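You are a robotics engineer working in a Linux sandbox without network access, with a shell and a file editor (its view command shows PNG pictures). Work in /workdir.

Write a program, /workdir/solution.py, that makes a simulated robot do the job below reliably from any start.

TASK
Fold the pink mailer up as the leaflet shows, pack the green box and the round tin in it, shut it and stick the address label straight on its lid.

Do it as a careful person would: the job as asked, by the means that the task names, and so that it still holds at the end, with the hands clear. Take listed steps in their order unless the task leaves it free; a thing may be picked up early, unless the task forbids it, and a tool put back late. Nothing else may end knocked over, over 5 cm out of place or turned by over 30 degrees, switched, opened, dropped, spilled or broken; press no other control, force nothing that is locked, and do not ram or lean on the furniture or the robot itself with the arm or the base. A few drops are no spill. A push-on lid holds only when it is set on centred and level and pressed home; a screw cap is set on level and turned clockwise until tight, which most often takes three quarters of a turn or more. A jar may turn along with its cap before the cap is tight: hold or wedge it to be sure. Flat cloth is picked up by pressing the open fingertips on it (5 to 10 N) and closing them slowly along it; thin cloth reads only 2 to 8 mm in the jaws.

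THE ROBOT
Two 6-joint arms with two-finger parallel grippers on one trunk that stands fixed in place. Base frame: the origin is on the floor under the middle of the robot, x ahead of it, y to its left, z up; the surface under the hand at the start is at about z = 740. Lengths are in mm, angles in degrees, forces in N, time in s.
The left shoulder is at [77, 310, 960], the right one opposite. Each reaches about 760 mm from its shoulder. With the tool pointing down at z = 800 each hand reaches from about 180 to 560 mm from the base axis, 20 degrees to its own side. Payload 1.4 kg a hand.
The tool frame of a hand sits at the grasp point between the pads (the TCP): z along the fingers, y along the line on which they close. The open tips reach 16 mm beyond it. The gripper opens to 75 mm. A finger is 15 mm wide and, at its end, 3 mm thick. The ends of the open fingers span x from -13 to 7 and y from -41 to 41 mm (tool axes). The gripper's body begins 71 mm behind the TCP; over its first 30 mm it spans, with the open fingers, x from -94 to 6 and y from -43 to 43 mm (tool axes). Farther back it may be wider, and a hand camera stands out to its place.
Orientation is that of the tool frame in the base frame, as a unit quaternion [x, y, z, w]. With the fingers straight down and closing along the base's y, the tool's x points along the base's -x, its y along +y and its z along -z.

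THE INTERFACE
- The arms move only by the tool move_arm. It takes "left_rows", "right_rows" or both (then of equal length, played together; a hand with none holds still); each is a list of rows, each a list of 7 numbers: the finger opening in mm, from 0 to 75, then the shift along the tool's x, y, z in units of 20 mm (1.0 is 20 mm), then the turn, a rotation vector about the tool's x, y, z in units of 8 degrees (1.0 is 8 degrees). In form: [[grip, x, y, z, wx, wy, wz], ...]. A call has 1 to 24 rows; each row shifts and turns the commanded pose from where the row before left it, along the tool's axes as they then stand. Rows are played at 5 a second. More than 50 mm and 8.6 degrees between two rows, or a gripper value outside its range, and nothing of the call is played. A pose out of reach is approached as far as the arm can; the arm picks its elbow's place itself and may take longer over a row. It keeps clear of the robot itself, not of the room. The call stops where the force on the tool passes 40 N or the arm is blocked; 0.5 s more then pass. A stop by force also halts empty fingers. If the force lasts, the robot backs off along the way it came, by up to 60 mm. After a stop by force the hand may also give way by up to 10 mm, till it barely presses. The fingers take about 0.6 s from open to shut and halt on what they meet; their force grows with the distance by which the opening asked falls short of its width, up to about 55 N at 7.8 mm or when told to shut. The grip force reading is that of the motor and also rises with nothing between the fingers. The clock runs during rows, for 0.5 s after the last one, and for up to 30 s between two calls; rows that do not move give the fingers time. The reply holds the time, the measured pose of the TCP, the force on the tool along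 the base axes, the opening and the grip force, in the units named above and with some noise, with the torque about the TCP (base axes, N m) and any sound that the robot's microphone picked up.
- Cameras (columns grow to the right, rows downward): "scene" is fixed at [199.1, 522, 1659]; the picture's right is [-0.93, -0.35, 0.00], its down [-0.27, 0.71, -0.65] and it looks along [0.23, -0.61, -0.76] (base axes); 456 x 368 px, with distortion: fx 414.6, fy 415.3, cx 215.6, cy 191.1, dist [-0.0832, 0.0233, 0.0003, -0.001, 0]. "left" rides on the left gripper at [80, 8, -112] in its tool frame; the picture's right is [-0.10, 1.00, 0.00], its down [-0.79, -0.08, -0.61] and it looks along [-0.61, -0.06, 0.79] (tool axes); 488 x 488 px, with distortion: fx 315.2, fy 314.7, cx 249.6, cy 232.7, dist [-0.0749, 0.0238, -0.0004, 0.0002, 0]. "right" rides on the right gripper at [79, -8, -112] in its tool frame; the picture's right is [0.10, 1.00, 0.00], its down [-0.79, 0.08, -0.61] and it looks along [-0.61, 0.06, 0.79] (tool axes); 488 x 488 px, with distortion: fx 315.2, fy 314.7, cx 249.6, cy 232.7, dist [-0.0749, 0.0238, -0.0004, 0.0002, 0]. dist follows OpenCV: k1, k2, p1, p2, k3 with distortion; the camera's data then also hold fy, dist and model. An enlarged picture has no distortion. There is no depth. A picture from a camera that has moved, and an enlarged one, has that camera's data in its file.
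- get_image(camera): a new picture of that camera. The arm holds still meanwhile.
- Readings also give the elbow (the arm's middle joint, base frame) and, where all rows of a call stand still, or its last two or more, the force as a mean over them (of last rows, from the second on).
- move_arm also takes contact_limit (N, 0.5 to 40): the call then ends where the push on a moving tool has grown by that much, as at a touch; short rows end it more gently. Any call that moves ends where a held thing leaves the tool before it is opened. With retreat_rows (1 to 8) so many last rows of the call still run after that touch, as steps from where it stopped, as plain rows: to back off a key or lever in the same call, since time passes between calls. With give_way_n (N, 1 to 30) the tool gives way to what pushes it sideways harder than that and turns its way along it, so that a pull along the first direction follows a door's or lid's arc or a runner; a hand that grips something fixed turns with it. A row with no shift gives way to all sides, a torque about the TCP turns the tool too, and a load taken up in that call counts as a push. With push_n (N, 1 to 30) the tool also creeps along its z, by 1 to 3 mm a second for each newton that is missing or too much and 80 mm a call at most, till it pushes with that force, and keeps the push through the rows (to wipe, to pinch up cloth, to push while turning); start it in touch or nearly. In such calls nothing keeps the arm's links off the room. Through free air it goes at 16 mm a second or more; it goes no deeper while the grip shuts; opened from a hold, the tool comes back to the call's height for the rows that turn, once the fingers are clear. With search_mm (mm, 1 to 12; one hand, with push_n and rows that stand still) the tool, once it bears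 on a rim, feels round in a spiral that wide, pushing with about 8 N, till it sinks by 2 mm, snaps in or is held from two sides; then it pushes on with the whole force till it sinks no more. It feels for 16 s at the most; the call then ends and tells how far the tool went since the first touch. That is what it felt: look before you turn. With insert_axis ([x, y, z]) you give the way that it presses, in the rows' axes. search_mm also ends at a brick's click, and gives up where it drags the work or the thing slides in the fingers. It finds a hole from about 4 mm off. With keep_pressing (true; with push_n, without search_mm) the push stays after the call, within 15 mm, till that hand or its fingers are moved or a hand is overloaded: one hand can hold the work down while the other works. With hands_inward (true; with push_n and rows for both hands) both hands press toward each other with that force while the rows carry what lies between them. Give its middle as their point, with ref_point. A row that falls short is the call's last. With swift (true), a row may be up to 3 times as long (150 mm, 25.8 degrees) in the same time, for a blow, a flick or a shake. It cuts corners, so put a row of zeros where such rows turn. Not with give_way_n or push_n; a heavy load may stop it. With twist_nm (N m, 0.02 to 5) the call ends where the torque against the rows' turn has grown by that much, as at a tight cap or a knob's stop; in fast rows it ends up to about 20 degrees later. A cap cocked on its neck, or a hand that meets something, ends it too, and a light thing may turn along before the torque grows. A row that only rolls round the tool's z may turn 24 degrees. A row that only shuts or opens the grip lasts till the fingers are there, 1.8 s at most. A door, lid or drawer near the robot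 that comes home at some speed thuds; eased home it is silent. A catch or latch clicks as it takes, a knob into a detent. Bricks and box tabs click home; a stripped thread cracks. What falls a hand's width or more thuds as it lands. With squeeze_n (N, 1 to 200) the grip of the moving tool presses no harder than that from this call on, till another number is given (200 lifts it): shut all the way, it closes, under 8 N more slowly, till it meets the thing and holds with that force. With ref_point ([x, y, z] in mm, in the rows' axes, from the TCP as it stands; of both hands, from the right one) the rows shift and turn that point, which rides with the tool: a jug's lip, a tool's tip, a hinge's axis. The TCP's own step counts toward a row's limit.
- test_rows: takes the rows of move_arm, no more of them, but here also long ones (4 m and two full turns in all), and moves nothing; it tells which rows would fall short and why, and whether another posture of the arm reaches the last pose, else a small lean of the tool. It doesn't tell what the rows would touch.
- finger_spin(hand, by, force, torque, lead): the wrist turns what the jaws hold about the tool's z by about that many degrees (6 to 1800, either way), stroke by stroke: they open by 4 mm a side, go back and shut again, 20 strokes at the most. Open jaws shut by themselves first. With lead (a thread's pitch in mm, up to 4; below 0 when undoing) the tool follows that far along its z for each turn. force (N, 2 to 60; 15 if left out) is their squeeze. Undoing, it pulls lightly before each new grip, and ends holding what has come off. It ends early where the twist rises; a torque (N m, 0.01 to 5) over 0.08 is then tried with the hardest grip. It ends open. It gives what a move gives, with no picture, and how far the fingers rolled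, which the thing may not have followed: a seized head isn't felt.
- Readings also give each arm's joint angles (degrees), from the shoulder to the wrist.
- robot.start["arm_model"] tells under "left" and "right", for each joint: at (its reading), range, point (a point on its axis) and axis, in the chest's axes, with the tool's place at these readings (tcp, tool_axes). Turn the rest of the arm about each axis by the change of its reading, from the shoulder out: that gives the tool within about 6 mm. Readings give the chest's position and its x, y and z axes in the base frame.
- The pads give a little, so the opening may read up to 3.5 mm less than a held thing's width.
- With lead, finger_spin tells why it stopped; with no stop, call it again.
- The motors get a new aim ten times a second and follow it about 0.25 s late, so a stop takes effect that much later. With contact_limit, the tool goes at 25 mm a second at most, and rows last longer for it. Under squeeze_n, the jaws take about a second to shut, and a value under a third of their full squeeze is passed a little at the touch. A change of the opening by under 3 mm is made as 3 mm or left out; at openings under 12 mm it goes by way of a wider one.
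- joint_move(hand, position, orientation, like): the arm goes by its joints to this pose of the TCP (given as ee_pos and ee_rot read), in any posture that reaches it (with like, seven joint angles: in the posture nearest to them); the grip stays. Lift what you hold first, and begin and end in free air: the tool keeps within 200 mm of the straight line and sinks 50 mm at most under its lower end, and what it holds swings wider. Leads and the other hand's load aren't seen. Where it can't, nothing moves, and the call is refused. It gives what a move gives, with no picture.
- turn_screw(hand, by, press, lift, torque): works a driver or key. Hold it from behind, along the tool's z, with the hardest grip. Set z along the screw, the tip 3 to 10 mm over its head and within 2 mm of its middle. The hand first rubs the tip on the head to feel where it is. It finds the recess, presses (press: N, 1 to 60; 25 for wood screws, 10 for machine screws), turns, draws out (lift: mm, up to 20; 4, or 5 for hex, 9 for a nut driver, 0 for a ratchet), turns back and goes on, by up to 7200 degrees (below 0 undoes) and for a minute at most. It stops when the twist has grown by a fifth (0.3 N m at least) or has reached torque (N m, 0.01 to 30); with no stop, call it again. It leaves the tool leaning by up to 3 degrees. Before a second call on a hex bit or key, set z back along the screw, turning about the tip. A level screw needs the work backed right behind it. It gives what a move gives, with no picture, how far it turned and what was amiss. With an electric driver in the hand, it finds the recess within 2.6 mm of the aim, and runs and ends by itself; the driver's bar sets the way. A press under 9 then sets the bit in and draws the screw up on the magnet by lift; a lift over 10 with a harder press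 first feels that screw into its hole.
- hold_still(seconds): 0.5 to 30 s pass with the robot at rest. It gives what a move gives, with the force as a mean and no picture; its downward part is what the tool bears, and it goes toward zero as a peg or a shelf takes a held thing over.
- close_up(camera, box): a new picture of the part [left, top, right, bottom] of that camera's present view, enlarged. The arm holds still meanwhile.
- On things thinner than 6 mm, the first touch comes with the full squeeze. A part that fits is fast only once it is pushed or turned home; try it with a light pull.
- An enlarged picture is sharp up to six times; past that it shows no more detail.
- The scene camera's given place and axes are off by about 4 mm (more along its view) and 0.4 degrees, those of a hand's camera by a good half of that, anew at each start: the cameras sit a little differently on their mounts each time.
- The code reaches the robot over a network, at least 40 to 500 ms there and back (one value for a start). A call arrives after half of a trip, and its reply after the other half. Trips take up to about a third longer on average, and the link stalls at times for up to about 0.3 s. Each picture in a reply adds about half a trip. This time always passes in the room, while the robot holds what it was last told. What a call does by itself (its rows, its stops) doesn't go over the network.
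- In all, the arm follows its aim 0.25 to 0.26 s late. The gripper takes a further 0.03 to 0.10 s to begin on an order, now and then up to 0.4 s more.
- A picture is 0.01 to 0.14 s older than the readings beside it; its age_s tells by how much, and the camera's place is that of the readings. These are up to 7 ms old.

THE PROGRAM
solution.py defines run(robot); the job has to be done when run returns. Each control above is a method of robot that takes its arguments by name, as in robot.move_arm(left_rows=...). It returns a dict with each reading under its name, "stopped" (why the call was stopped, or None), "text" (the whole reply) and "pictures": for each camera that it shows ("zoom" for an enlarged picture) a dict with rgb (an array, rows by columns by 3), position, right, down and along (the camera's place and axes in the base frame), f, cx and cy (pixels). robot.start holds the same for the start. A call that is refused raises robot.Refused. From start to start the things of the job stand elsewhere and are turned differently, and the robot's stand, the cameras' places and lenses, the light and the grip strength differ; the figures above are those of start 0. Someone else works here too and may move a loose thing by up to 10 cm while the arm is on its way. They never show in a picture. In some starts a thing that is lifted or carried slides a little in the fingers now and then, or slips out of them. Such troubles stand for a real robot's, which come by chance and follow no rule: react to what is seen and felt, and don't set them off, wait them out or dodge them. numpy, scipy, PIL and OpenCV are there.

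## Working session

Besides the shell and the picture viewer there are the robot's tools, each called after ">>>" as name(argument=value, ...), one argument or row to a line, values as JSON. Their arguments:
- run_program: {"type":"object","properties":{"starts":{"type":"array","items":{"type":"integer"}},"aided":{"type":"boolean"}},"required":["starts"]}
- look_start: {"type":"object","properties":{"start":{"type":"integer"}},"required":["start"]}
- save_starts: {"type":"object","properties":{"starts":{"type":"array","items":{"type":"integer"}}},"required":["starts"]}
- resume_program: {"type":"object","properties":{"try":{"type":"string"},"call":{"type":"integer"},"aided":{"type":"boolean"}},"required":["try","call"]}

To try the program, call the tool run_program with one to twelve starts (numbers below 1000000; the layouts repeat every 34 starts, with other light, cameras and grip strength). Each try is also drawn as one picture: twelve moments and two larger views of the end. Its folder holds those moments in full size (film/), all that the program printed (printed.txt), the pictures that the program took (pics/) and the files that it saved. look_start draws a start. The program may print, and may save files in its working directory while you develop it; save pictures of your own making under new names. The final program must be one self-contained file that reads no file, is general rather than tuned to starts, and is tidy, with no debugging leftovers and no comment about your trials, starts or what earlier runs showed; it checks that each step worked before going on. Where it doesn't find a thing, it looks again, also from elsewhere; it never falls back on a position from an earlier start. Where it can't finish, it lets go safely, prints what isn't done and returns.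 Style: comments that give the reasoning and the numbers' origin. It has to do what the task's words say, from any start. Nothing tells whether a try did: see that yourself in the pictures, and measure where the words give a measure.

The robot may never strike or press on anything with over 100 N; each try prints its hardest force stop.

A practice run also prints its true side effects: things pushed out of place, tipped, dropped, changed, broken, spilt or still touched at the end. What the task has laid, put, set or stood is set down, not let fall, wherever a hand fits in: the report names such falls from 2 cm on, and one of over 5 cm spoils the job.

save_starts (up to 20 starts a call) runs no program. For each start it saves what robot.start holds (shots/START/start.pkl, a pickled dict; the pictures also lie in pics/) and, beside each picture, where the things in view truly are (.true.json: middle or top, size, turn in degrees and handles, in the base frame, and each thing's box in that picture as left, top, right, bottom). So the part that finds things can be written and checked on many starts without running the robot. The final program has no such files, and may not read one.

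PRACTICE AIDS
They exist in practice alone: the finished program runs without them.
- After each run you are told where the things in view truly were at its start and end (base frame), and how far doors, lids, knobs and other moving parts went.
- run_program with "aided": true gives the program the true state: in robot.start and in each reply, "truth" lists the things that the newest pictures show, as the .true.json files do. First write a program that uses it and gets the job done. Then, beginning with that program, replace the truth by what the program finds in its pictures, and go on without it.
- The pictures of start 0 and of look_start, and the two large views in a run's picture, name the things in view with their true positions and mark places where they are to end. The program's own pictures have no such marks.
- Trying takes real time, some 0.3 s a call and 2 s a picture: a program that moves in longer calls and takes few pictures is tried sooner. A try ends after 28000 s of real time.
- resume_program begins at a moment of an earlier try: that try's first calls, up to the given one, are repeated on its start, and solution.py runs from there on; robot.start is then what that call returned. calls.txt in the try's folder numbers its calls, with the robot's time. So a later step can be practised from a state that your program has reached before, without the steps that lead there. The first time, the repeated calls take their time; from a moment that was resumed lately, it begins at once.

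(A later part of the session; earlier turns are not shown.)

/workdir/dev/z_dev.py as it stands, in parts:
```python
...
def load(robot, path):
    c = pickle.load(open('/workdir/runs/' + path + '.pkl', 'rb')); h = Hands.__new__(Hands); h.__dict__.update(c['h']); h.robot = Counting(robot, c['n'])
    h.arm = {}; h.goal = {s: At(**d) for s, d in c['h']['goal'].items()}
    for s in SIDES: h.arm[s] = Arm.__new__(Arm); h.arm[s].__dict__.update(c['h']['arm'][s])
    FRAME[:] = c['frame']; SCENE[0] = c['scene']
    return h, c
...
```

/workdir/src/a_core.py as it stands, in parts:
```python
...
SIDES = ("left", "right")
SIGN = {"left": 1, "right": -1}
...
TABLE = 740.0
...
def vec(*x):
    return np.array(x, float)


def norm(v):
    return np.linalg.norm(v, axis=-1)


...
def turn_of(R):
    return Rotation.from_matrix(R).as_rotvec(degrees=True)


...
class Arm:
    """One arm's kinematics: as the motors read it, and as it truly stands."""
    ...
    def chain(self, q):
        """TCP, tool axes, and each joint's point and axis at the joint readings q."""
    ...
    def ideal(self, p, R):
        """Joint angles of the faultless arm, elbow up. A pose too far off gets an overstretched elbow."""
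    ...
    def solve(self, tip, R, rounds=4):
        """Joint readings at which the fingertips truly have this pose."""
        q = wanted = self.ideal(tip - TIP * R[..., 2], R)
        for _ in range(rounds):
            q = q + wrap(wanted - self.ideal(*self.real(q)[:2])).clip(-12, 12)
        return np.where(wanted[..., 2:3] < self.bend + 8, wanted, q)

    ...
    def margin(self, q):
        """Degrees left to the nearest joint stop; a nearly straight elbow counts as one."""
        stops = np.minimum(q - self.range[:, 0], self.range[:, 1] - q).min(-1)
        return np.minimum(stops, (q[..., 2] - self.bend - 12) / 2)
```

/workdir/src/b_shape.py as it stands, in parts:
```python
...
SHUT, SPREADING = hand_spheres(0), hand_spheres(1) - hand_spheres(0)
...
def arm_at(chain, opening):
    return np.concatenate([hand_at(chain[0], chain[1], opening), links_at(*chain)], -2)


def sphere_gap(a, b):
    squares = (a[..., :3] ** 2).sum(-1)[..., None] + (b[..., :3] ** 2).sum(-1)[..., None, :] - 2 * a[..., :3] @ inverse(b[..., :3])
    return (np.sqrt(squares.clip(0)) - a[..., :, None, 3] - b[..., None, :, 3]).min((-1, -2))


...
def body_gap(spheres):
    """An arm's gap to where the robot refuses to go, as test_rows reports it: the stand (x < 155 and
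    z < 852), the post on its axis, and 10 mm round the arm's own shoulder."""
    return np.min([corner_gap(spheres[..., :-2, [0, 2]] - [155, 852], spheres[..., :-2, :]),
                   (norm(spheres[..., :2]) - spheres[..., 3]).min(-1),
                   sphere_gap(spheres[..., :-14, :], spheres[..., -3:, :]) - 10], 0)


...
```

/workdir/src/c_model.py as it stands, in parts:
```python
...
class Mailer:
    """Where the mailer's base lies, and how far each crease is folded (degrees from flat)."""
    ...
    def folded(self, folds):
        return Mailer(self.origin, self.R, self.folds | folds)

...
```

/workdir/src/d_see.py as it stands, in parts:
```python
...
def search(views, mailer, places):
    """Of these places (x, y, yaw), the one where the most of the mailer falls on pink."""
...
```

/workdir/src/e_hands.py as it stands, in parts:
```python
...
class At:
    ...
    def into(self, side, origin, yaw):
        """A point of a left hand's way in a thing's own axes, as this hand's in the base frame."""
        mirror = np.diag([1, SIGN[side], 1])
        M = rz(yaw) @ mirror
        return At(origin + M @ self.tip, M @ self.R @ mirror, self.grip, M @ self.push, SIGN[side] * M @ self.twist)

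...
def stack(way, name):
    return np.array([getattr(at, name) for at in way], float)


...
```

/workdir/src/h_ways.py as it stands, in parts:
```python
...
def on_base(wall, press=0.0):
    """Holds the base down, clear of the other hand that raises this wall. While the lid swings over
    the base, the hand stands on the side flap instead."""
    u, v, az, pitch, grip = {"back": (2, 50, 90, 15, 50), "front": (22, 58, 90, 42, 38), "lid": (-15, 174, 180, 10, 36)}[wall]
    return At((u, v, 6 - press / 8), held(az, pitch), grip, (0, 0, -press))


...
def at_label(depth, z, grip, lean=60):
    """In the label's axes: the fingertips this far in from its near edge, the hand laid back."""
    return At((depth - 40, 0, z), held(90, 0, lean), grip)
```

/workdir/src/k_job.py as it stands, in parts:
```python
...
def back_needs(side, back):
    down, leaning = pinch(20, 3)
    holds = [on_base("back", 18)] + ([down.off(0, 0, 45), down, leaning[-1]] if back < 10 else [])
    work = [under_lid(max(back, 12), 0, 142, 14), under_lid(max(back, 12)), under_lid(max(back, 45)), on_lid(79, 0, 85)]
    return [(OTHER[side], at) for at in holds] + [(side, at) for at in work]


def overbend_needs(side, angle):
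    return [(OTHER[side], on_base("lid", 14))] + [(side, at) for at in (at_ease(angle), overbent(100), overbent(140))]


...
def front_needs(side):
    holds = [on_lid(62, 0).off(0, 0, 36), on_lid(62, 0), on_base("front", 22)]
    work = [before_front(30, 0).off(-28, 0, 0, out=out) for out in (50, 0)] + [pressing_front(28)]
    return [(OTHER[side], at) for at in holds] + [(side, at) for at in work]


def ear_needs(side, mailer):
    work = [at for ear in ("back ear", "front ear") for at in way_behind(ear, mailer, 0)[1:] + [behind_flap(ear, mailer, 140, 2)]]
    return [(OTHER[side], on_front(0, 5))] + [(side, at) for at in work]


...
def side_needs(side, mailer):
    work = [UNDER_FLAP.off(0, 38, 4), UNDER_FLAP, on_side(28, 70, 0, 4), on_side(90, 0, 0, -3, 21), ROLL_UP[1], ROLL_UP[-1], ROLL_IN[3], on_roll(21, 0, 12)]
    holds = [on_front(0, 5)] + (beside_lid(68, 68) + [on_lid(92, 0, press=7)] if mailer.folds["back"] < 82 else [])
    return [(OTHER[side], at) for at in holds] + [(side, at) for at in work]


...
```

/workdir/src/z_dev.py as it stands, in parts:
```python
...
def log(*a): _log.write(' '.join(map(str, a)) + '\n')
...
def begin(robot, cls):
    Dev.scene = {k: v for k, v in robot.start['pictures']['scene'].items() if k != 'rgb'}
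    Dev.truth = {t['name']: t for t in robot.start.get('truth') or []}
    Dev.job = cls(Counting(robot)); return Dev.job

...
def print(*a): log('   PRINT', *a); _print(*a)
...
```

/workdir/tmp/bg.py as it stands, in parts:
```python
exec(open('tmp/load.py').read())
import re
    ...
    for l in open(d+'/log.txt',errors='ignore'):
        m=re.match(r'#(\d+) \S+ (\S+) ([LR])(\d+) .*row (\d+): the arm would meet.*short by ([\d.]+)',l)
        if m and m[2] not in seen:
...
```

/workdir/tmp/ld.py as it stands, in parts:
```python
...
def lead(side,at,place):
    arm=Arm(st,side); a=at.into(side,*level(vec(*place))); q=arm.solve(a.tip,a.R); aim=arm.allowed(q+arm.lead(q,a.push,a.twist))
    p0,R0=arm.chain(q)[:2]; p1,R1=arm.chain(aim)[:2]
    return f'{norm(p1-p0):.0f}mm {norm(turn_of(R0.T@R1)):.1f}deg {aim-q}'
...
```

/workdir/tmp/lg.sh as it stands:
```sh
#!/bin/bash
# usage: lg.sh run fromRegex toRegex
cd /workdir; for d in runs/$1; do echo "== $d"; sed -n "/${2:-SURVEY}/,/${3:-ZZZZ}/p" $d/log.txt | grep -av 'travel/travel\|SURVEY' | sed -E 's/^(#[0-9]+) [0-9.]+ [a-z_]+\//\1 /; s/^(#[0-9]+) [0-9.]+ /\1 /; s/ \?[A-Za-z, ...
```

```bash
cd /workdir; cat <<'E' | ./mk.sh
def run(robot):
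    j = begin(robot, DevJob); h = j.hands; rng = np.random.default_rng(1); out = []
    m = Mailer((300, 0, TABLE), np.eye(3)).folded({'back': 72, 'front': 85})
    pool = []
    for s in SIDES:
        pool += back_needs(s, 0) + overbend_needs(s, 70) * 2 + front_needs(s) * 2 + ear_needs(s, m) * 2 + side_needs(s, m) + [(s, on_base('back', 10))] * 3 + [(s, at_label(-22, 77, 30, l)) for l in (60, 45)]
    shown = 0
    while len(out) < 330:
        s, at = pool[rng.integers(len(pool))]; arm = h.arm[s]
        a = at.into(s, vec(rng.uniform(330, 420), rng.uniform(-200, 200), TABLE), rng.uniform(-35, 35))
        q = arm.solve(a.tip, a.R); q = q + arm.lead(q, a.push, a.twist)
        p, R = arm.chain(q)[:2]; d = vec(-1, 0, 0)
        if rng.random() < 0.25: p = p + vec(rng.uniform(-230, -120), 0, 200); d = vec(0, 0, -1)
        P = p + np.outer(np.arange(-15, 80) * 4, d); Q = arm.ideal(P, np.tile(R, (len(P), 1, 1)))
        g = body_gap(arm_at(arm.chain(Q), a.grip))
        if not (g < 55).any() or g[0] < 55: continue
        k = int((g < 55).argmax()); P, Q = P[k:k + 24], Q[k:k + 24]
        if len(P) < 24 or arm.margin(Q).min() < 1 or g[k:k + 24].min() > 5: continue
        p0, R0 = arm.chain(h.aim[s])[:2]
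        rows = [[a.grip, *(R0.T @ (P[0] - p0) / 20), *(turn_of(R0.T @ R) / 8)]] + [[a.grip, *(R.T @ d * 4 / 20), 0, 0, 0]] * 23
        try: t = robot.test_rows(**{s + '_rows': np.array(rows, float).tolist()})['text']
        except robot.Refused as e: t = 'REFUSED ' + str(e)
        out.append((s, a.grip, Q, d, t))
        if shown < 2: log(t[:600]); shown += 1
    pickle.dump((out, {k: v for k, v in robot.start.items() if k != 'pictures'}), open('body.pkl', 'wb'))
E
```

```text
(no output)
```

>>> run_program(
  starts=[257],
  aided=true,
)

```text
start 257: the program ran to its end; ended at 49 s after 332 calls; force stops 0; side effects: none; picture: runs/102_start257/film.png
truly, at the start (base frame, mm): pink mailer middle [223.0, 42.0, 741.0], turned -68.0 degrees; green box middle [405.0, 283.0, 749.0], turned 177.0 degrees; pink mailer inside top [227.0, 43.0, 743.0], turned -68.0 degrees; round tin middle [439.0, 359.0, 748.0], turned 42.0 degrees; address label middle [433.0, -193.0, 815.0], turned -108.0 degrees; pink mailer right outer wall middle [267.0, -67.0, 741.0], turned to -0.0 degrees (shut 90.0, open 0.0); pink mailer right wall top middle [279.0, -97.0, 741.0], turned to 0.0 degrees (shut 90.0, open 0.0); pink mailer left lid wing middle [341.0, 194.0, 741.0], turned to 0.0 degrees (shut 90.0, open 0.0); pink mailer right inner wall middle [290.0, -127.0, 741.0], turned to 0.0 degrees (shut 90.0, open 0.0); pink mailer right back ear middle [339.0, -29.0, 741.0], turned to 0.0 degrees (shut 90.0, open 0.0); pink mailer right front ear middle [187.0, -89.0, 741.0], turned to -0.0 degrees (shut 90.0, open 0.0); pink mailer left back ear middle [259.0, 173.0, 741.0], turned to 0.0 degrees (shut 90.0, open 0.0); pink mailer back wall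 middle [301.0, 73.0, 741.0], turned to -0.0 degrees (shut 90.0, open 0.0); pink mailer lid middle [376.0, 102.0, 741.0], turned to -0.0 degrees (shut 90.0, open 0.0); pink mailer front wall middle [147.0, 12.0, 741.0], turned to 0.0 degrees (shut 90.0, open 0.0); pink mailer right lid wing middle [413.0, 11.0, 741.0], turned to 0.0 degrees (shut 90.0, open 0.0)
truly, at the end (base frame, mm): pink mailer middle [223.0, 42.0, 741.0], turned -68.0 degrees; green box middle [405.0, 283.0, 749.0], turned 177.0 degrees; pink mailer inside top [227.0, 43.0, 743.0], turned -68.0 degrees; round tin middle [439.0, 359.0, 748.0], turned 42.0 degrees; address label middle [433.0, -193.0, 815.0], turned -108.0 degrees; pink mailer right outer wall middle [267.0, -67.0, 741.0], turned to -0.0 degrees (shut 90.0, open 0.0); pink mailer right wall top middle [279.0, -97.0, 741.0], turned to 0.0 degrees (shut 90.0, open 0.0); pink mailer left lid wing middle [341.0, 194.0, 741.0], turned to 0.0 degrees (shut 90.0, open 0.0); pink mailer right inner wall middle [290.0, -127.0, 741.0], turned to 0.0 degrees (shut 90.0, open 0.0); pink mailer right back ear middle [339.0, -29.0, 741.0], turned to 0.0 degrees (shut 90.0, open 0.0); pink mailer left back ear middle [259.0, 173.0, 741.0], turned to 0.0 degrees (shut 90.0, open 0.0); pink mailer right front ear middle [187.0, -89.0, 741.0], turned to -0.0 degrees (shut 90.0, open 0.0); pink mailer back wall middle [301.0, 73.0, 741.0], turned to -0.0 degrees (shut 90.0, open 0.0); pink mailer lid middle [376.0, 102.0, 741.0], turned to -0.0 degrees (shut 90.0, open 0.0); pink mailer front wall middle [147.0, 12.0, 741.0], turned to 0.0 degrees (shut 90.0, open 0.0); pink mailer right lid wing middle [413.0, 11.0, 741.0], turned to 0.0 degrees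 (shut 90.0, open 0.0)
truly, parts that move: pink mailer right outer wall turns from 90 (shut) to 0 (open) degrees: -0 at the start, -0 to -0 on the way, -0 at the end; pink mailer right wall top turns from 90 (shut) to 0 (open) degrees: 0 at the start, 0 to 0 on the way, 0 at the end; pink mailer left lid wing turns from 90 (shut) to 0 (open) degrees: 0 at the start, 0 to 0 on the way, 0 at the end; pink mailer right inner wall turns from 90 (shut) to 0 (open) degrees: 0 at the start, 0 to 0 on the way, 0 at the end; pink mailer right back ear turns from 90 (shut) to 0 (open) degrees: 0 at the start, 0 to 0 on the way, 0 at the end; pink mailer right front ear turns from 90 (shut) to 0 (open) degrees: -0 at the start, -0 to -0 on the way, -0 at the end; pink mailer left back ear turns from 90 (shut) to 0 (open) degrees: 0 at the start, 0 to 0 on the way, 0 at the end; pink mailer back wall turns from 90 (shut) to 0 (open) degrees: -0 at the start, -0 to -0 on the way, -0 at the end
```

```bash
cd /workdir; head -c 900 runs/102_start257/log.txt; cat > tmp/bg2.py <<'E'
exec(open('tmp/load.py').read())
import re,collections
D,st=pickle.load(open('runs/102_start257/body.pkl','rb'))
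arms={s:Arm(st,s) for s in SIDES}
B=[]
for s,grip,Q,d,t in D:
    m=re.search(r"row (\d+): the arm would meet",t)
    if not m or int(m[1])<2: print('--',t[:150].replace('\n',' ')) if len(B)<40 else 0; continue
    k=int(m[1])-1; B.append((s,grip,(Q[k]+Q[k-1])/2,d))
print(len(B))
G=collections.defaultdict(list)
for s,grip,q,d in B:
    sp=arm_at(arms[s].chain(q),grip)
    a=(np.linalg.norm(np.maximum(sp[:-2,[0,2]]-[155,852],0),axis=1)+np.minimum((sp[:-2,[0,2]]-[155,852]).max(1),0)-sp[:-2,3])
    post=(norm(sp[:,:2])-sp[:,3]).min(); self_=sphere_gap(sp[:-14],sp[-3:])-10
    k=a.argmin(); key=('post' if post<min(a[k],self_) else 'self' if self_<a[k] else int(k), 'down' if d[2] else 'in')
    G[key].append(round(float(min(a[k],post,self_))))
for k in sorted(G,key=str): print(k, SHUT[k[0]] if isinstance(k[0],int) and k[0]<len(SHUT) else '', sorted(G[k]))
E
python3 tmp/bg2.py
```

```text
left hand would fall short: row 1, 2, 3, 4, 5, 6, 7, 8, 9, 10, 11, 12, 13, 14, 15, 16, 17, 18, 19, 20, 21, 22, 23, 24 (row 1: the arm would meet the other arm; short by 200.0 mm and 31.0 degrees; no clear posture reaches the last pose from here)
left hand would fall short: row 12, 13, 14, 15, 16, 17, 18, 19, 20, 21, 22, 23, 24 (row 12: the arm would meet the robot's body; short by 4.0 mm and 0.0 degrees; no clear posture reaches the last pose from here)
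-- left hand would fall short: row 1, 2, 3, 4, 5, 6, 7, 8, 9, 10, 11, 12, 13, 14, 15, 16, 17, 18, 19, 20, 21, 22, 23, 24 (row 1: the arm would meet the o
-- left hand would fall short: row 1, 2, 3, 4, 5, 6, 7, 8, 9, 10, 11, 12, 13, 14, 15, 16, 17, 18, 19, 20, 21, 22, 23, 24 (row 1: the arm would meet the o
-- left hand would fall short: row 1, 2, 3, 4, 5, 6, 7, 8, 9, 10, 11, 12, 13, 14, 15, 16, 17, 18, 19, 20, 21, 22, 23, 24 (row 1: the arm would meet the o
-- left hand would fall short: row 1, 2, 3, 4, 5, 6, 7, 8, 9, 10, 11, 12, 13, 14, 15, 16, 17, 18, 19, 20, 21, 22, 23, 24 (row 1: the arm would meet the o
-- right hand would fall short: row 1, 2, 3, 4, 5, 6, 7, 8, 9, 10, 11, 12, 13, 14, 15, 16, 17, 18, 19, 20, 21, 22, 23, 24 (row 1: the arm would meet the 
-- left hand would fall short: row 1, 2, 3, 4, 5, 6, 7, 8, 9, 10, 11, 12, 13, 14, 15, 16, 17, 18, 19, 20, 21, 22, 23, 24 (row 1: the arm would meet the o
-- left hand would fall short: row 1, 2, 3, 4, 5, 6, 7, 8, 9, 10, 11, 12, 13, 14, 15, 16, 17, 18, 19, 20, 21, 22, 23, 24 (row 1: the arm would meet the o
267
('self', 'in')  [-17, -14, -13, -1, 0, 38]
(0, 'down') [ 3.5 -1.5 12.   2.5] [6, 8, 9, 10, 16, 27]
(0, 'in') [ 3.5 -1.5 12.   2.5] [14]
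(1, 'down') [ 3.5  1.5 12.   2.5] [4, 7, 8, 9, 10, 25, 31, 31]
(1, 'in') [ 3.5  1.5 12.   2.5] [5]
(16, 'in') [-20.25  -2.75  -6.     2.75] [46]
(27, 'in') [-29.   4. -18.   4.] [20]
(3, 'in') [-4.5  1.5 12.   2.5] [14]
(50, 'in') [ -5.5 -11.5 -57.   11.5] [-7, -5, 12, 13, 14, 20, 23, 24, 25]
(51, 'in') [ -5.5  11.5 -57.   11.5] [-27, -11, -8, -4, -4, 13, 13, 16, 18, 21, 22, 23, 23, 24, 25]
(60, 'in') [-78.5 -11.5 -57.   11.5] [1, 11, 12, 16, 20, 20, 21, 23]
(61, 'in') [-78.5  11.5 -57.   11.5] [-28, 1, 14, 16, 16, 16, 17, 17, 18, 21, 23, 24, 24, 24, 26, 28, 28]
(62, 'in') [-84. -33. -77.  11.] [15, 19, 23, 32, 34, 35, 38]
(65, 'in') [-84.  33. -77.  11.] [13, 14, 21, 23, 23, 24, 25, 31, 33, 33, 34, 35, 35]
(66, 'in') [-64. -33. -77.  11.] [26, 29, 37, 37, 38, 39]
(69, 'in') [-64.  33. -77.  11.] [26, 28, 29, 30, 30, 31, 35, 35, 35, 36, 36]
(70, 'in') [-44. -33. -77.  11.] [34]
(73, 'in') [-44.  33. -77.  11.] [27, 30, 33]
(74, 'in') [-24. -33. -77.  11.] [27, 30]
(77, 'in') [-24.  33. -77.  11.] [25, 31]
(78, 'in') [ -4. -33. -77.  11.] [12, 19, 21, 22, 24, 24]
(8, 'in') [-11.5  -2.    4.    2.5] [41, 46]
(81, 'in') [ -4.  33. -77.  11.] [-26, 9, 11, 14, 16, 22, 22, 22, 22, 24, 24, 26, 26, 27, 41, 45]
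(82, 'in') [ -44.    0. -105.   30.] [13]
(83, 'in') [ -44.    0. -130.   30.] [9]
(9, 'in') [-11.5   2.    4.    2.5] [42, 46]
(92, 'down') [  88.    0. -120.   17.] [0, 12, 18, 18]
(92, 'in') [  88.    0. -120.   17.] [-11, -8, -5, -5, -5, -5, -4, -4, -3, -3, -2, -2, -2, -2, -2, -2, -2, -2, -1, -1, -1, -1, -1, -1, 0, 0, 0, 1, 1, 1, 1, 1, 1, 1, 1, 1, 1, 1, 1, 1, 1, 1, 2, 2, 2, 2, 2, 2, 2, 2, 3, 3, 3, 3, 3, 3, 3, 3, 3, 3, 3, 4, 4, 4, 4, 4, 4, 4, 4, 4, 4, 4, 4, 5, 5, 5, 5, 5, 5, 5, 5, 5, 5, 6, 6, 6, 6, 7, 7, 7, 8, 8, 8, 8, 8, 10, 10, 10, 11, 11, 12, 14, 17, 18, 18, 18, 18, 21, 21, 23, 26, 29, 30, 35, 43]
(94, 'in')  [6]
```

```bash
cd /workdir; cat > tmp/bg3.py <<'E'
exec(open('tmp/load.py').read())
import re,collections
D,st=pickle.load(open('runs/102_start257/body.pkl','rb'))
arms={s:Arm(st,s) for s in SIDES}
B=[]
for s,grip,Q,d,t in D:
    m=re.search(r"row (\d+): the arm would meet the robot",t)
    if not m or int(m[1])<2: continue
    k=int(m[1])-1; q=(Q[k]+Q[k-1])/2; ch=arms[s].chain(q); sp=arm_at(ch,grip)
    B.append((ch[0],ch[1],grip,SIGN[s],sphere_gap(sp[:-14],sp[-3:])-10,d[2],q,s))
P=np.array([b[0] for b in B]);R=np.array([b[1] for b in B]);G=np.array([b[2] for b in B]);S=np.array([b[3] for b in B]);SELF=np.array([b[4] for b in B])
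print(len(B))
def gaps(x):
    X,Z,lo=x[:3]; out=[]
    for cx,cy,cz,r in x[3:].reshape(-1,4):
        for sg in (1,-1):
            c=P+R@vec(cx,sg*cy,cz); b=np.stack([c[:,0]-X,np.maximum(c[:,2]-Z,lo-c[:,2])],1)
            out.append(norm(np.maximum(b,0))+np.minimum(b.max(1),0)-r)
    return np.array(out)
ok=SELF>25
best=None
rng=np.random.default_rng(0)
x0=np.r_[155,852,700, 88,1,-120,20, -44,15,-77,55, -44,1,-130,40, -10,15,-10,20, -20,15,-50,30]
for it in range(25):
    xs=x0+rng.normal(0,8,len(x0))*(it>0)
    f=lambda x: np.r_[gaps(x).min(0)[ok],(x-x0)*np.r_[[.5,.5,.01],[.03]*(len(x0)-3)]]
    r=least_squares(f,xs,loss='soft_l1',f_scale=2)
    if best is None or r.cost<best.cost: best=r
x=best.x; print(best.cost,x[:3]); print(x[3:].reshape(-1,4).round())
g=gaps(x); k=g.argmin(0)//2; e=g.min(0)
for i in range(k.max()+1): print(i,np.sort(e[(k==i)&ok]).round().astype(int).tolist())
print([(int(a),int(b)) for a,b in zip(SELF[~ok],e[~ok])])
for i in np.where(ok&(np.abs(e)>9))[0]: print(k[i],round(e[i]),B[i][7],P[i].round(),R[i][:,0].round(1),R[i][:,2].round(1),G[i],round(SELF[i]),B[i][6].round())
E
python3 tmp/bg3.py
```

```text
264
1150.1834760685017 [153.06 854.83 718.43]
[[  96.   -0. -123.   14.]
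 [ -74.   16.  -60.   56.]
 [ -46.   -2. -134.   37.]
 [  -1.   31.   -6.   26.]
 [  -3.   35.  -52.   37.]]
0 [-9, -5, -5, -4, -4, -4, -3, -3, -3, -3, -3, -3, -3, -2, -2, -2, -2, -2, -2, -2, -2, -2, -2, -2, -2, -1, -1, -1, -1, -1, -1, -1, -1, -1, -1, -1, 0, 0, 0, 0, 0, 0, 0, 0, 0, 0, 0, 0, 1, 1, 1, 1, 1, 1, 1, 1, 1, 1, 1, 1, 1, 2, 2, 2, 2, 2, 2, 2, 2, 2, 2, 2, 3, 3, 3, 3, 4, 4, 4, 5, 5, 6, 7, 8]
1 [-55, -18, -17, -7, -6, -5, -4, -4, -4, -4, -3, -3, -2, -2, -2, -2, -2, -2, -2, -2, -1, -1, -1, -1, -1, -1, -1, 0, 0, 0, 0, 0, 0, 0, 0, 0, 0, 0, 0, 0, 0, 0, 1, 1, 1, 1, 1, 1, 1, 1, 1, 1, 1, 1, 1, 1, 2, 2, 2, 2, 2, 2, 2, 2, 2, 2, 2, 3, 3, 3, 4, 4]
2 [-1, 1]
3 [-4, -3, -2, -2, -1, -1, -1, -1, -1, -1, -1, 0, 0, 0, 0, 0, 0, 0, 1, 1, 1, 1, 1, 2, 2, 2, 2, 2, 3]
4 [-40, -38, -33, -26, -26, -25, -23, -20, -17, -16, -15, -13, -12, -11, -8, -6, -3, -3, -2, -2, -1, -1, -1, -1, -1, 0, 0, 0, 0, 0, 0, 0, 0, 0, 0, 0, 0, 0, 1, 1, 1, 1, 1, 1, 1, 1, 1, 1, 1, 1, 2, 2, 2, 2, 2, 2, 2, 3, 3, 3, 3, 3, 3, 3, 3, 4, 4, 5]
[(-13, 13), (-13, 13), (23, -1), (22, 0), (23, -5), (18, -3), (0, 14), (0, 13), (-16, 31)]
4 -17 right [ 204. -207.  706.] [-0.4 -0.8 -0.4] [-0.   0.5 -0.9] 38.0 39 [ 17.  27. 163. -18.  63. -48.]
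4 -16 left [202. 255. 713.] [-0.2  1.  -0.1] [-0.1 -0.1 -1. ] 75.0 62 [ 24.  25. 156.   2.  83. -55.]
4 -40 right [162. -29. 665.] [-0.3 -0.9 -0.3] [-0.1  0.3 -0.9] 38.0 123 [ 62.  44. 135. -15.  75.  -9.]
4 -20 right [195. -64. 689.] [-0.4 -0.9  0. ] [-0.1  0.  -1. ] 75.0 150 [ 58.  44. 121.  16.  85.  -6.]
4 -26 left [200. 165. 715.] [-0.3  1.  -0. ] [ 0.1 -0.  -1. ] 56.0 88 [ 51.  27. 148.   2.  92. -23.]
4 -13 right [201. -95. 691.] [-0.1 -0.9 -0.4] [-0.2  0.4 -0.9] 38.0 100 [ 45.  36. 145. -11.  65. -38.]
1 -17 left [217.  92. 714.] [ 0.1  1.  -0.1] [ 0.  -0.1 -1. ] 56.0 127 [ 59.  33. 134.   9.  90. -37.]
4 -33 right [180. -43. 680.] [-0.1 -0.9 -0.4] [-0.2  0.4 -0.9] 38.0 121 [ 56.  41. 136. -10.  67. -30.]
4 -23 right [206.  55. 718.] [-0.2 -1.  -0. ] [ 0.1 -0.  -1. ] 56.0 191 [71. 52. 92. 34. 96. -7.]
4 -15 left [206. 250. 703.] [-0.3  0.8 -0.5] [-0.  -0.5 -0.9] 38.0 47 [  1.  28. 160.  -6.  60. -75.]
4 -26 right [175.  13. 650.] [-0.3 -0.9 -0.3] [-0.1  0.3 -0.9] 38.0 157 [ 63.  51. 122.  -7.  74. -11.]
1 -18 right [212.  27. 714.] [ 0. -1. -0.] [ 0.1  0.  -1. ] 56.0 197 [ 69.  47. 104.  26.  93. -22.]
4 -25 left [194. 126. 697.] [-0.4  0.8 -0.3] [-0.  -0.4 -0.9] 38.0 71 [ 43.  31. 154. -20.  73. -21.]
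4 -12 right [ 211. -254.  717.] [-0.3 -0.8 -0.5] [ 0.   0.5 -0.9] 38.0 40 [ -0.  22. 162.  -6.  60. -69.]
1 -55 right [162.  -1. 671.] [ 0.2 -0.9 -0.4] [-0.3  0.4 -0.9] 38.0 146 [ 61.  46. 126.  -3.  62. -42.]
4 -11 right [ 204. -134.  689.] [-0.1 -0.9 -0.4] [-0.2  0.5 -0.9] 38.0 83 [ 36.  35. 150. -14.  62. -48.]
4 -38 right [ 179. -140.  697.] [-0.3 -1.  -0. ] [-0.1  0.1 -1. ] 75.0 105 [ 52.  34. 142.   5.  83. -21.]
```

```bash
cd /workdir; python3 - <<'E'
s=open('tmp/bg3.py').read()
s=s.replace("x[3:].reshape(-1,4):","x[3:].reshape(-1,5):").replace("for cx,cy,cz,r in","for cx,cy,cz,r,k in").replace("c=P+R@vec(cx,sg*cy,cz)","c=P+R@vec(cx,sg*cy,cz)+R[:,:,1]*(sg*k/100*G/2)[:,None]")
s=s.replace("x0=np.r_[155,852,700, 88,1,-120,20, -44,15,-77,55, -44,1,-130,40, -10,15,-10,20, -20,15,-50,30]","x0=np.r_[155,852,800, 92,1,-120,17,0, -74,15,-70,55,0, -44,1,-130,40,0, -10,5,-10,20,100, -10,15,-70,50,0]")
s=s.replace("print(x[3:].reshape(-1,4).round())","print(x[3:].reshape(-1,5).round())").replace("for i in range(k.max()+1): print(i,np.sort(e[(k==i)&ok]).round().astype(int).tolist())","for i in range(k.max()+1): print(i,((k==i)&ok).sum(),np.percentile(e[(k==i)&ok],[0,10,50,90,100]).round() if ((k==i)&ok).any() else '')")
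open('tmp/bg3.py','w').write(s)
E
python3 tmp/bg3.py
```

```text
264
491.73543841699814 [156.69 862.98 794.82]
[[  98.    1. -126.    8.   -3.]
 [ -86.   46.  -61.   22.    2.]
 [ -30.   -6. -153.   30.  -21.]
 [   3.   25.    1.   10.   56.]
 [  -7.   36.  -54.   34.    1.]]
0 84 [-5. -2. -0.  4. 10.]
1 71 [-5. -2.  0.  2.  4.]
2 9 [-8. -3.  0.  3.  9.]
3 19 [-3. -2. -0.  5. 11.]
4 72 [-6. -3. -0.  3.  7.]
[(-13, 13), (-13, 13), (23, 0), (22, 0), (23, -7), (18, 1), (0, 13), (0, 13), (-16, 29)]
3 11 left [201. 139. 853.] [-0.4  0.7 -0.7] [-0.1 -0.7 -0.7] 0.0 63 [ 21.  -9. 151.  26.  42. -47.]
2 9 right [175.  13. 650.] [-0.3 -0.9 -0.3] [-0.1  0.3 -0.9] 38.0 157 [ 63.  51. 122.  -7.  74. -11.]
0 10 right [255. -58. 763.] [-0.3 -0.6 -0.7] [ 0.5  0.6 -0.7] 0.0 46 [ 52.  21. 161. -48.  90.  -6.]
```

```bash
cd /workdir; W=150 tmp/lg.sh '101*247' 'ck1 ' 'ZZZ' | grep -a 'LOOK\|PRINT\|FAIL'; W=150 tmp/lg.sh '101*243' 'ck4 ' 'ZZZ' | head -50
```

```text
 PRINT raising the front wall: stopped in row 11 (right hand): the arm was blocked (hand on something outside); the commanded pose is now the measured
#133 LOOK l sup 0.92 err [1 0 0] {} moved [0 2 -2] true [381.6 16.5 -27.2] tilt 0 F=8 Rw=7 | 0.2s
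#168 LOOK l sup 0.83 err [0 -2 0] {F: -32, tuck: -8, Rfe: 44} moved [3 3 -5] true [391.6 16.5 -32.2] tilt 0 F=96 B=64 tuck=1 Rfe=-43 Rw=7 | 0.9s
#203 LOOK l sup 0.77 err [0 -2 0] {F: -33, tuck: -9, Rfe: 44} moved [8 -6 -2] true [405.5 5.4 -34.2] tilt 0 F=96 B=65 lid=-1 tuck=1 Rfe=-42 Rw=7 | 0.7
===== FAILED raising the front wall
 PRINT FAILED raising the front wall
== runs/101_start243
#199 ===== ck4 @197 bending flap
 PLAN [298 -19 2.5] -> [368 -63 -7] cost 6 () 0.5s
#201 shift L2 at [-55 45.1 38.4] d [0.2 0.1 -1 ] r [-0.3 0 0 ] F [-0.4 -2.2 -0.1] w 2.7 g 51 
#202 shift L8 at [-56.9 45.6 37.2] d [-1.7 0.6 -2.1] r [-0.1 0 0.2] F [-2.3 0.8 1.2] w 2.7 g 51 
#203 carry L2 at [-58.1 46.2 35.6] d [-2.9 1.2 -1.7] r [0.3 0.1 -0.1] F [-3.4 1.5 8.7] w 2.7 g 51 
#206 LOOK r sup 0.90 err [1 1 0] {} moved [-3 2 0] true [365.3 -60.7 -7.3] tilt 0 F=88 B=72 Lfe=91 Lbe=82 Lw=13 Rfe=91 Rbe=77 | 0.3s
#208 bend_side R3 at [-25.5 -208.5 31.3] d [0.5 0.3 -0.5] r [0.1 0.5 0.3] F [-1.8 1.3 3 ] w 56.0 
#209 bend_side L2 at [-54 42.5 68.9] d [-0.8 0.3 -1.5] r [0.1 0.3 -0.2] F [-0.9 0.5 -3.5] w 2.7 g 51 
#210 bend_side R4 at [-26.1 -173.7 26.3] d [-0.1 -2.9 -1.6] r [-0.8 0 -0.5] F [-2.5 -0.2 2.6] w 56.0 
#211 bend_side L6 at [-56.5 42.7 35.2] d [-3.3 0.5 -2.2] r [0.4 0.5 0 ] F [-3.9 1.8 5.8] w 2.7 g 51 
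#212 bend_side R8 at [-25.6 -119.6 60.9] d [0.4 -0.6 2.5] r [0.1 -0.6 -0.3] F [0.3 -3.5 0.4] w 41.2 
#213 bend_side R1 at [-27.2 -132.3 47.4] d [0.8 0.2 1.8] r [-0.1 -0.8 -0.1] F [0.4 -0.1 0.5] w 14.4 
#214 grasp R4 at [-27.8 -132.9 46.5] d [0.2 -0.4 0.9] r [-0.1 -1 0 ] F [1.7 -1.2 1.2] w 2.3 g 32 
#215 bend_side R15 at [-30.2 -85.1 66.7] d [-2.2 3.2 2.8] r [0.9 0.2 0.5] F [-1.9 -4.8 4.9] w 2.3 g 31 
#216 bend_side R8 at [-53 -140.7 119.7] d [-0.5 0.5 0.1] r [0.1 -0.2 -0.1] F [1.5 0.1 -3.5] w 30.0 
#219 LOOK r sup 0.91 err [1 0 1] {} moved [0 0 0] true [366.2 -59.7 -7.3] tilt 0 F=88 B=72 Lfe=90 Lbe=82 Lw=13 Rfe=91 Rbe=77 | 0.3s
#219 ===== ck5 @217 rolling wall
 PLAN [366.8 -59.6 -6.4] -> [366.8 -59.6 -6.4] cost 1 () 0.0s
#221 let_go L8 at [-54.3 95.7 110 ] d [0.4 -0.2 -1.8] r [-0.3 -0.1 0.4] F [-0.8 -0.1 -1.6] w 35.5 
#224 LOOK l sup 0.89 err [0 0 0] {Lfe: -100, Rfe: 5, Rt: 15, Ri: -14} moved [1 -2 0] true [368.3 -61.7 -6.3] tilt 0 tuck=1 Lfe=90 Lw=13 Rfe=91 Rbe=77 
#226 hold_lid L4 at [96.4 60.8 113.1] d [-2.3 -1.2 -2.4] r [0.1 0.2 0 ] F [-4.6 1.3 0.4] w 60.0 
#227 hold_lid L4 at [58.5 62.2 119.5] d [0.6 0.2 -1.8] r [0.1 0.4 0 ] F [-0.1 0.1 0 ] w 2.3 g 51 
#228 roll_side L3 at [47.8 65.5 115.4] d [-2.1 3.5 -5.9] r [0.8 0.6 0.4] F [7.5 -2.6 5.9] w 2.3 g 51 
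#231 LOOK r sup 0.87 err [1 3 0] {Lfe: -100} moved [-7 2 0] true [362.2 -59.7 -6.3] tilt 0 F=88 B=88 lid=3 tuck=1 Lfe=90 Lbe=82 Lw=5 Rw=3 | 0.3s
#233 roll_side R15 at [-24.8 -70.8 63.4] d [-4.8 0 -0.8] r [0 0.8 0.1] F [-1.4 -4.1 -0.9] w 47.1 
#234 roll_side R9 at [-22.4 -78.1 35.2] d [-2.4 -4.1 21.2] r [-1.1 0 -0.4] F [-7.1 -3.6 20.5] w 32.1 
#235 roll_side R4 at [-24.8 -87.4 37.5] d [-7.8 -2.4 21.5] r [-1.9 0.6 2.2] F [-12.2 -4.9 31.7] w 6.1 g 34 
#236 seat_tabs R2 at [-23.9 -86.4 40.9] d [-6.9 -1.4 12.9] r [-1.1 0.5 1.7] F [-6.6 -3.1 16.8] w 22.4 
#237 seat_tabs R4 at [-24.4 -87.9 40.5] d [-7.4 -2.9 12.5] r [-0.7 0.9 0.7] F [-8.1 -2.7 24.5] w 8.4 
 ! stopped in row 7 (right hand): the force on the tool passed its limit at 42 N 
#238 seat_tabs R7 at [-27 -87.1 43.4] d [-10 -2.1 22.4] r [-0.6 2 0.9] F [0.7 -0.7 1.5] w 8.2 stopped in row 7 (right hand): the force on the tool pas
 PRINT rolling wall: stopped in row 7 (right hand): the force on the tool passed its limit at 42 N 
#239 let_go L7 at [51.2 115.6 187.6] d [-2.6 -0.6 -2.5] r [0.6 0.8 -0.2] F [3.9 -0.6 -2 ] w 36.3 
#240 let_go R7 at [-53.7 -88.4 115.6] d [-0.7 -1.7 -18.4] r [0.1 1.2 -1.7] F [0.8 -0.3 -2.8] w 36.5 
#246 LOOK l sup 0.29 err [60 -44 0] {F: -13, Lfe: -80, Lo: 47, Lt: 51, Li: 62, Rfe: -47, Rbe: -57, Rt: 10, Ri: -13} moved [-29 23 -17] true [333.9 -34
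#249 LOOK l sup 0.22 err [60 -31 3] {F: -13, B: -97, Lfe: -80, Lo: 51, Rfe: -46, Rbe: -48, Ro: -7, Rt: 41, Ri: -13, Rw: -24} moved [-29 23 -17] true [
#252 LOOK l sup 0.20 err [63 -39 0] {Lfe: -89, Lo: 35, Lt: 71, Li: 61, Rfe: -55, Rbe: -60, Rt: 38, Ri: -16, Rw: 116} moved [-29 23 -17] true [333.9 -3
===== FAILED the mailer cannot be made out
 PRINT FAILED the mailer cannot be made out
```

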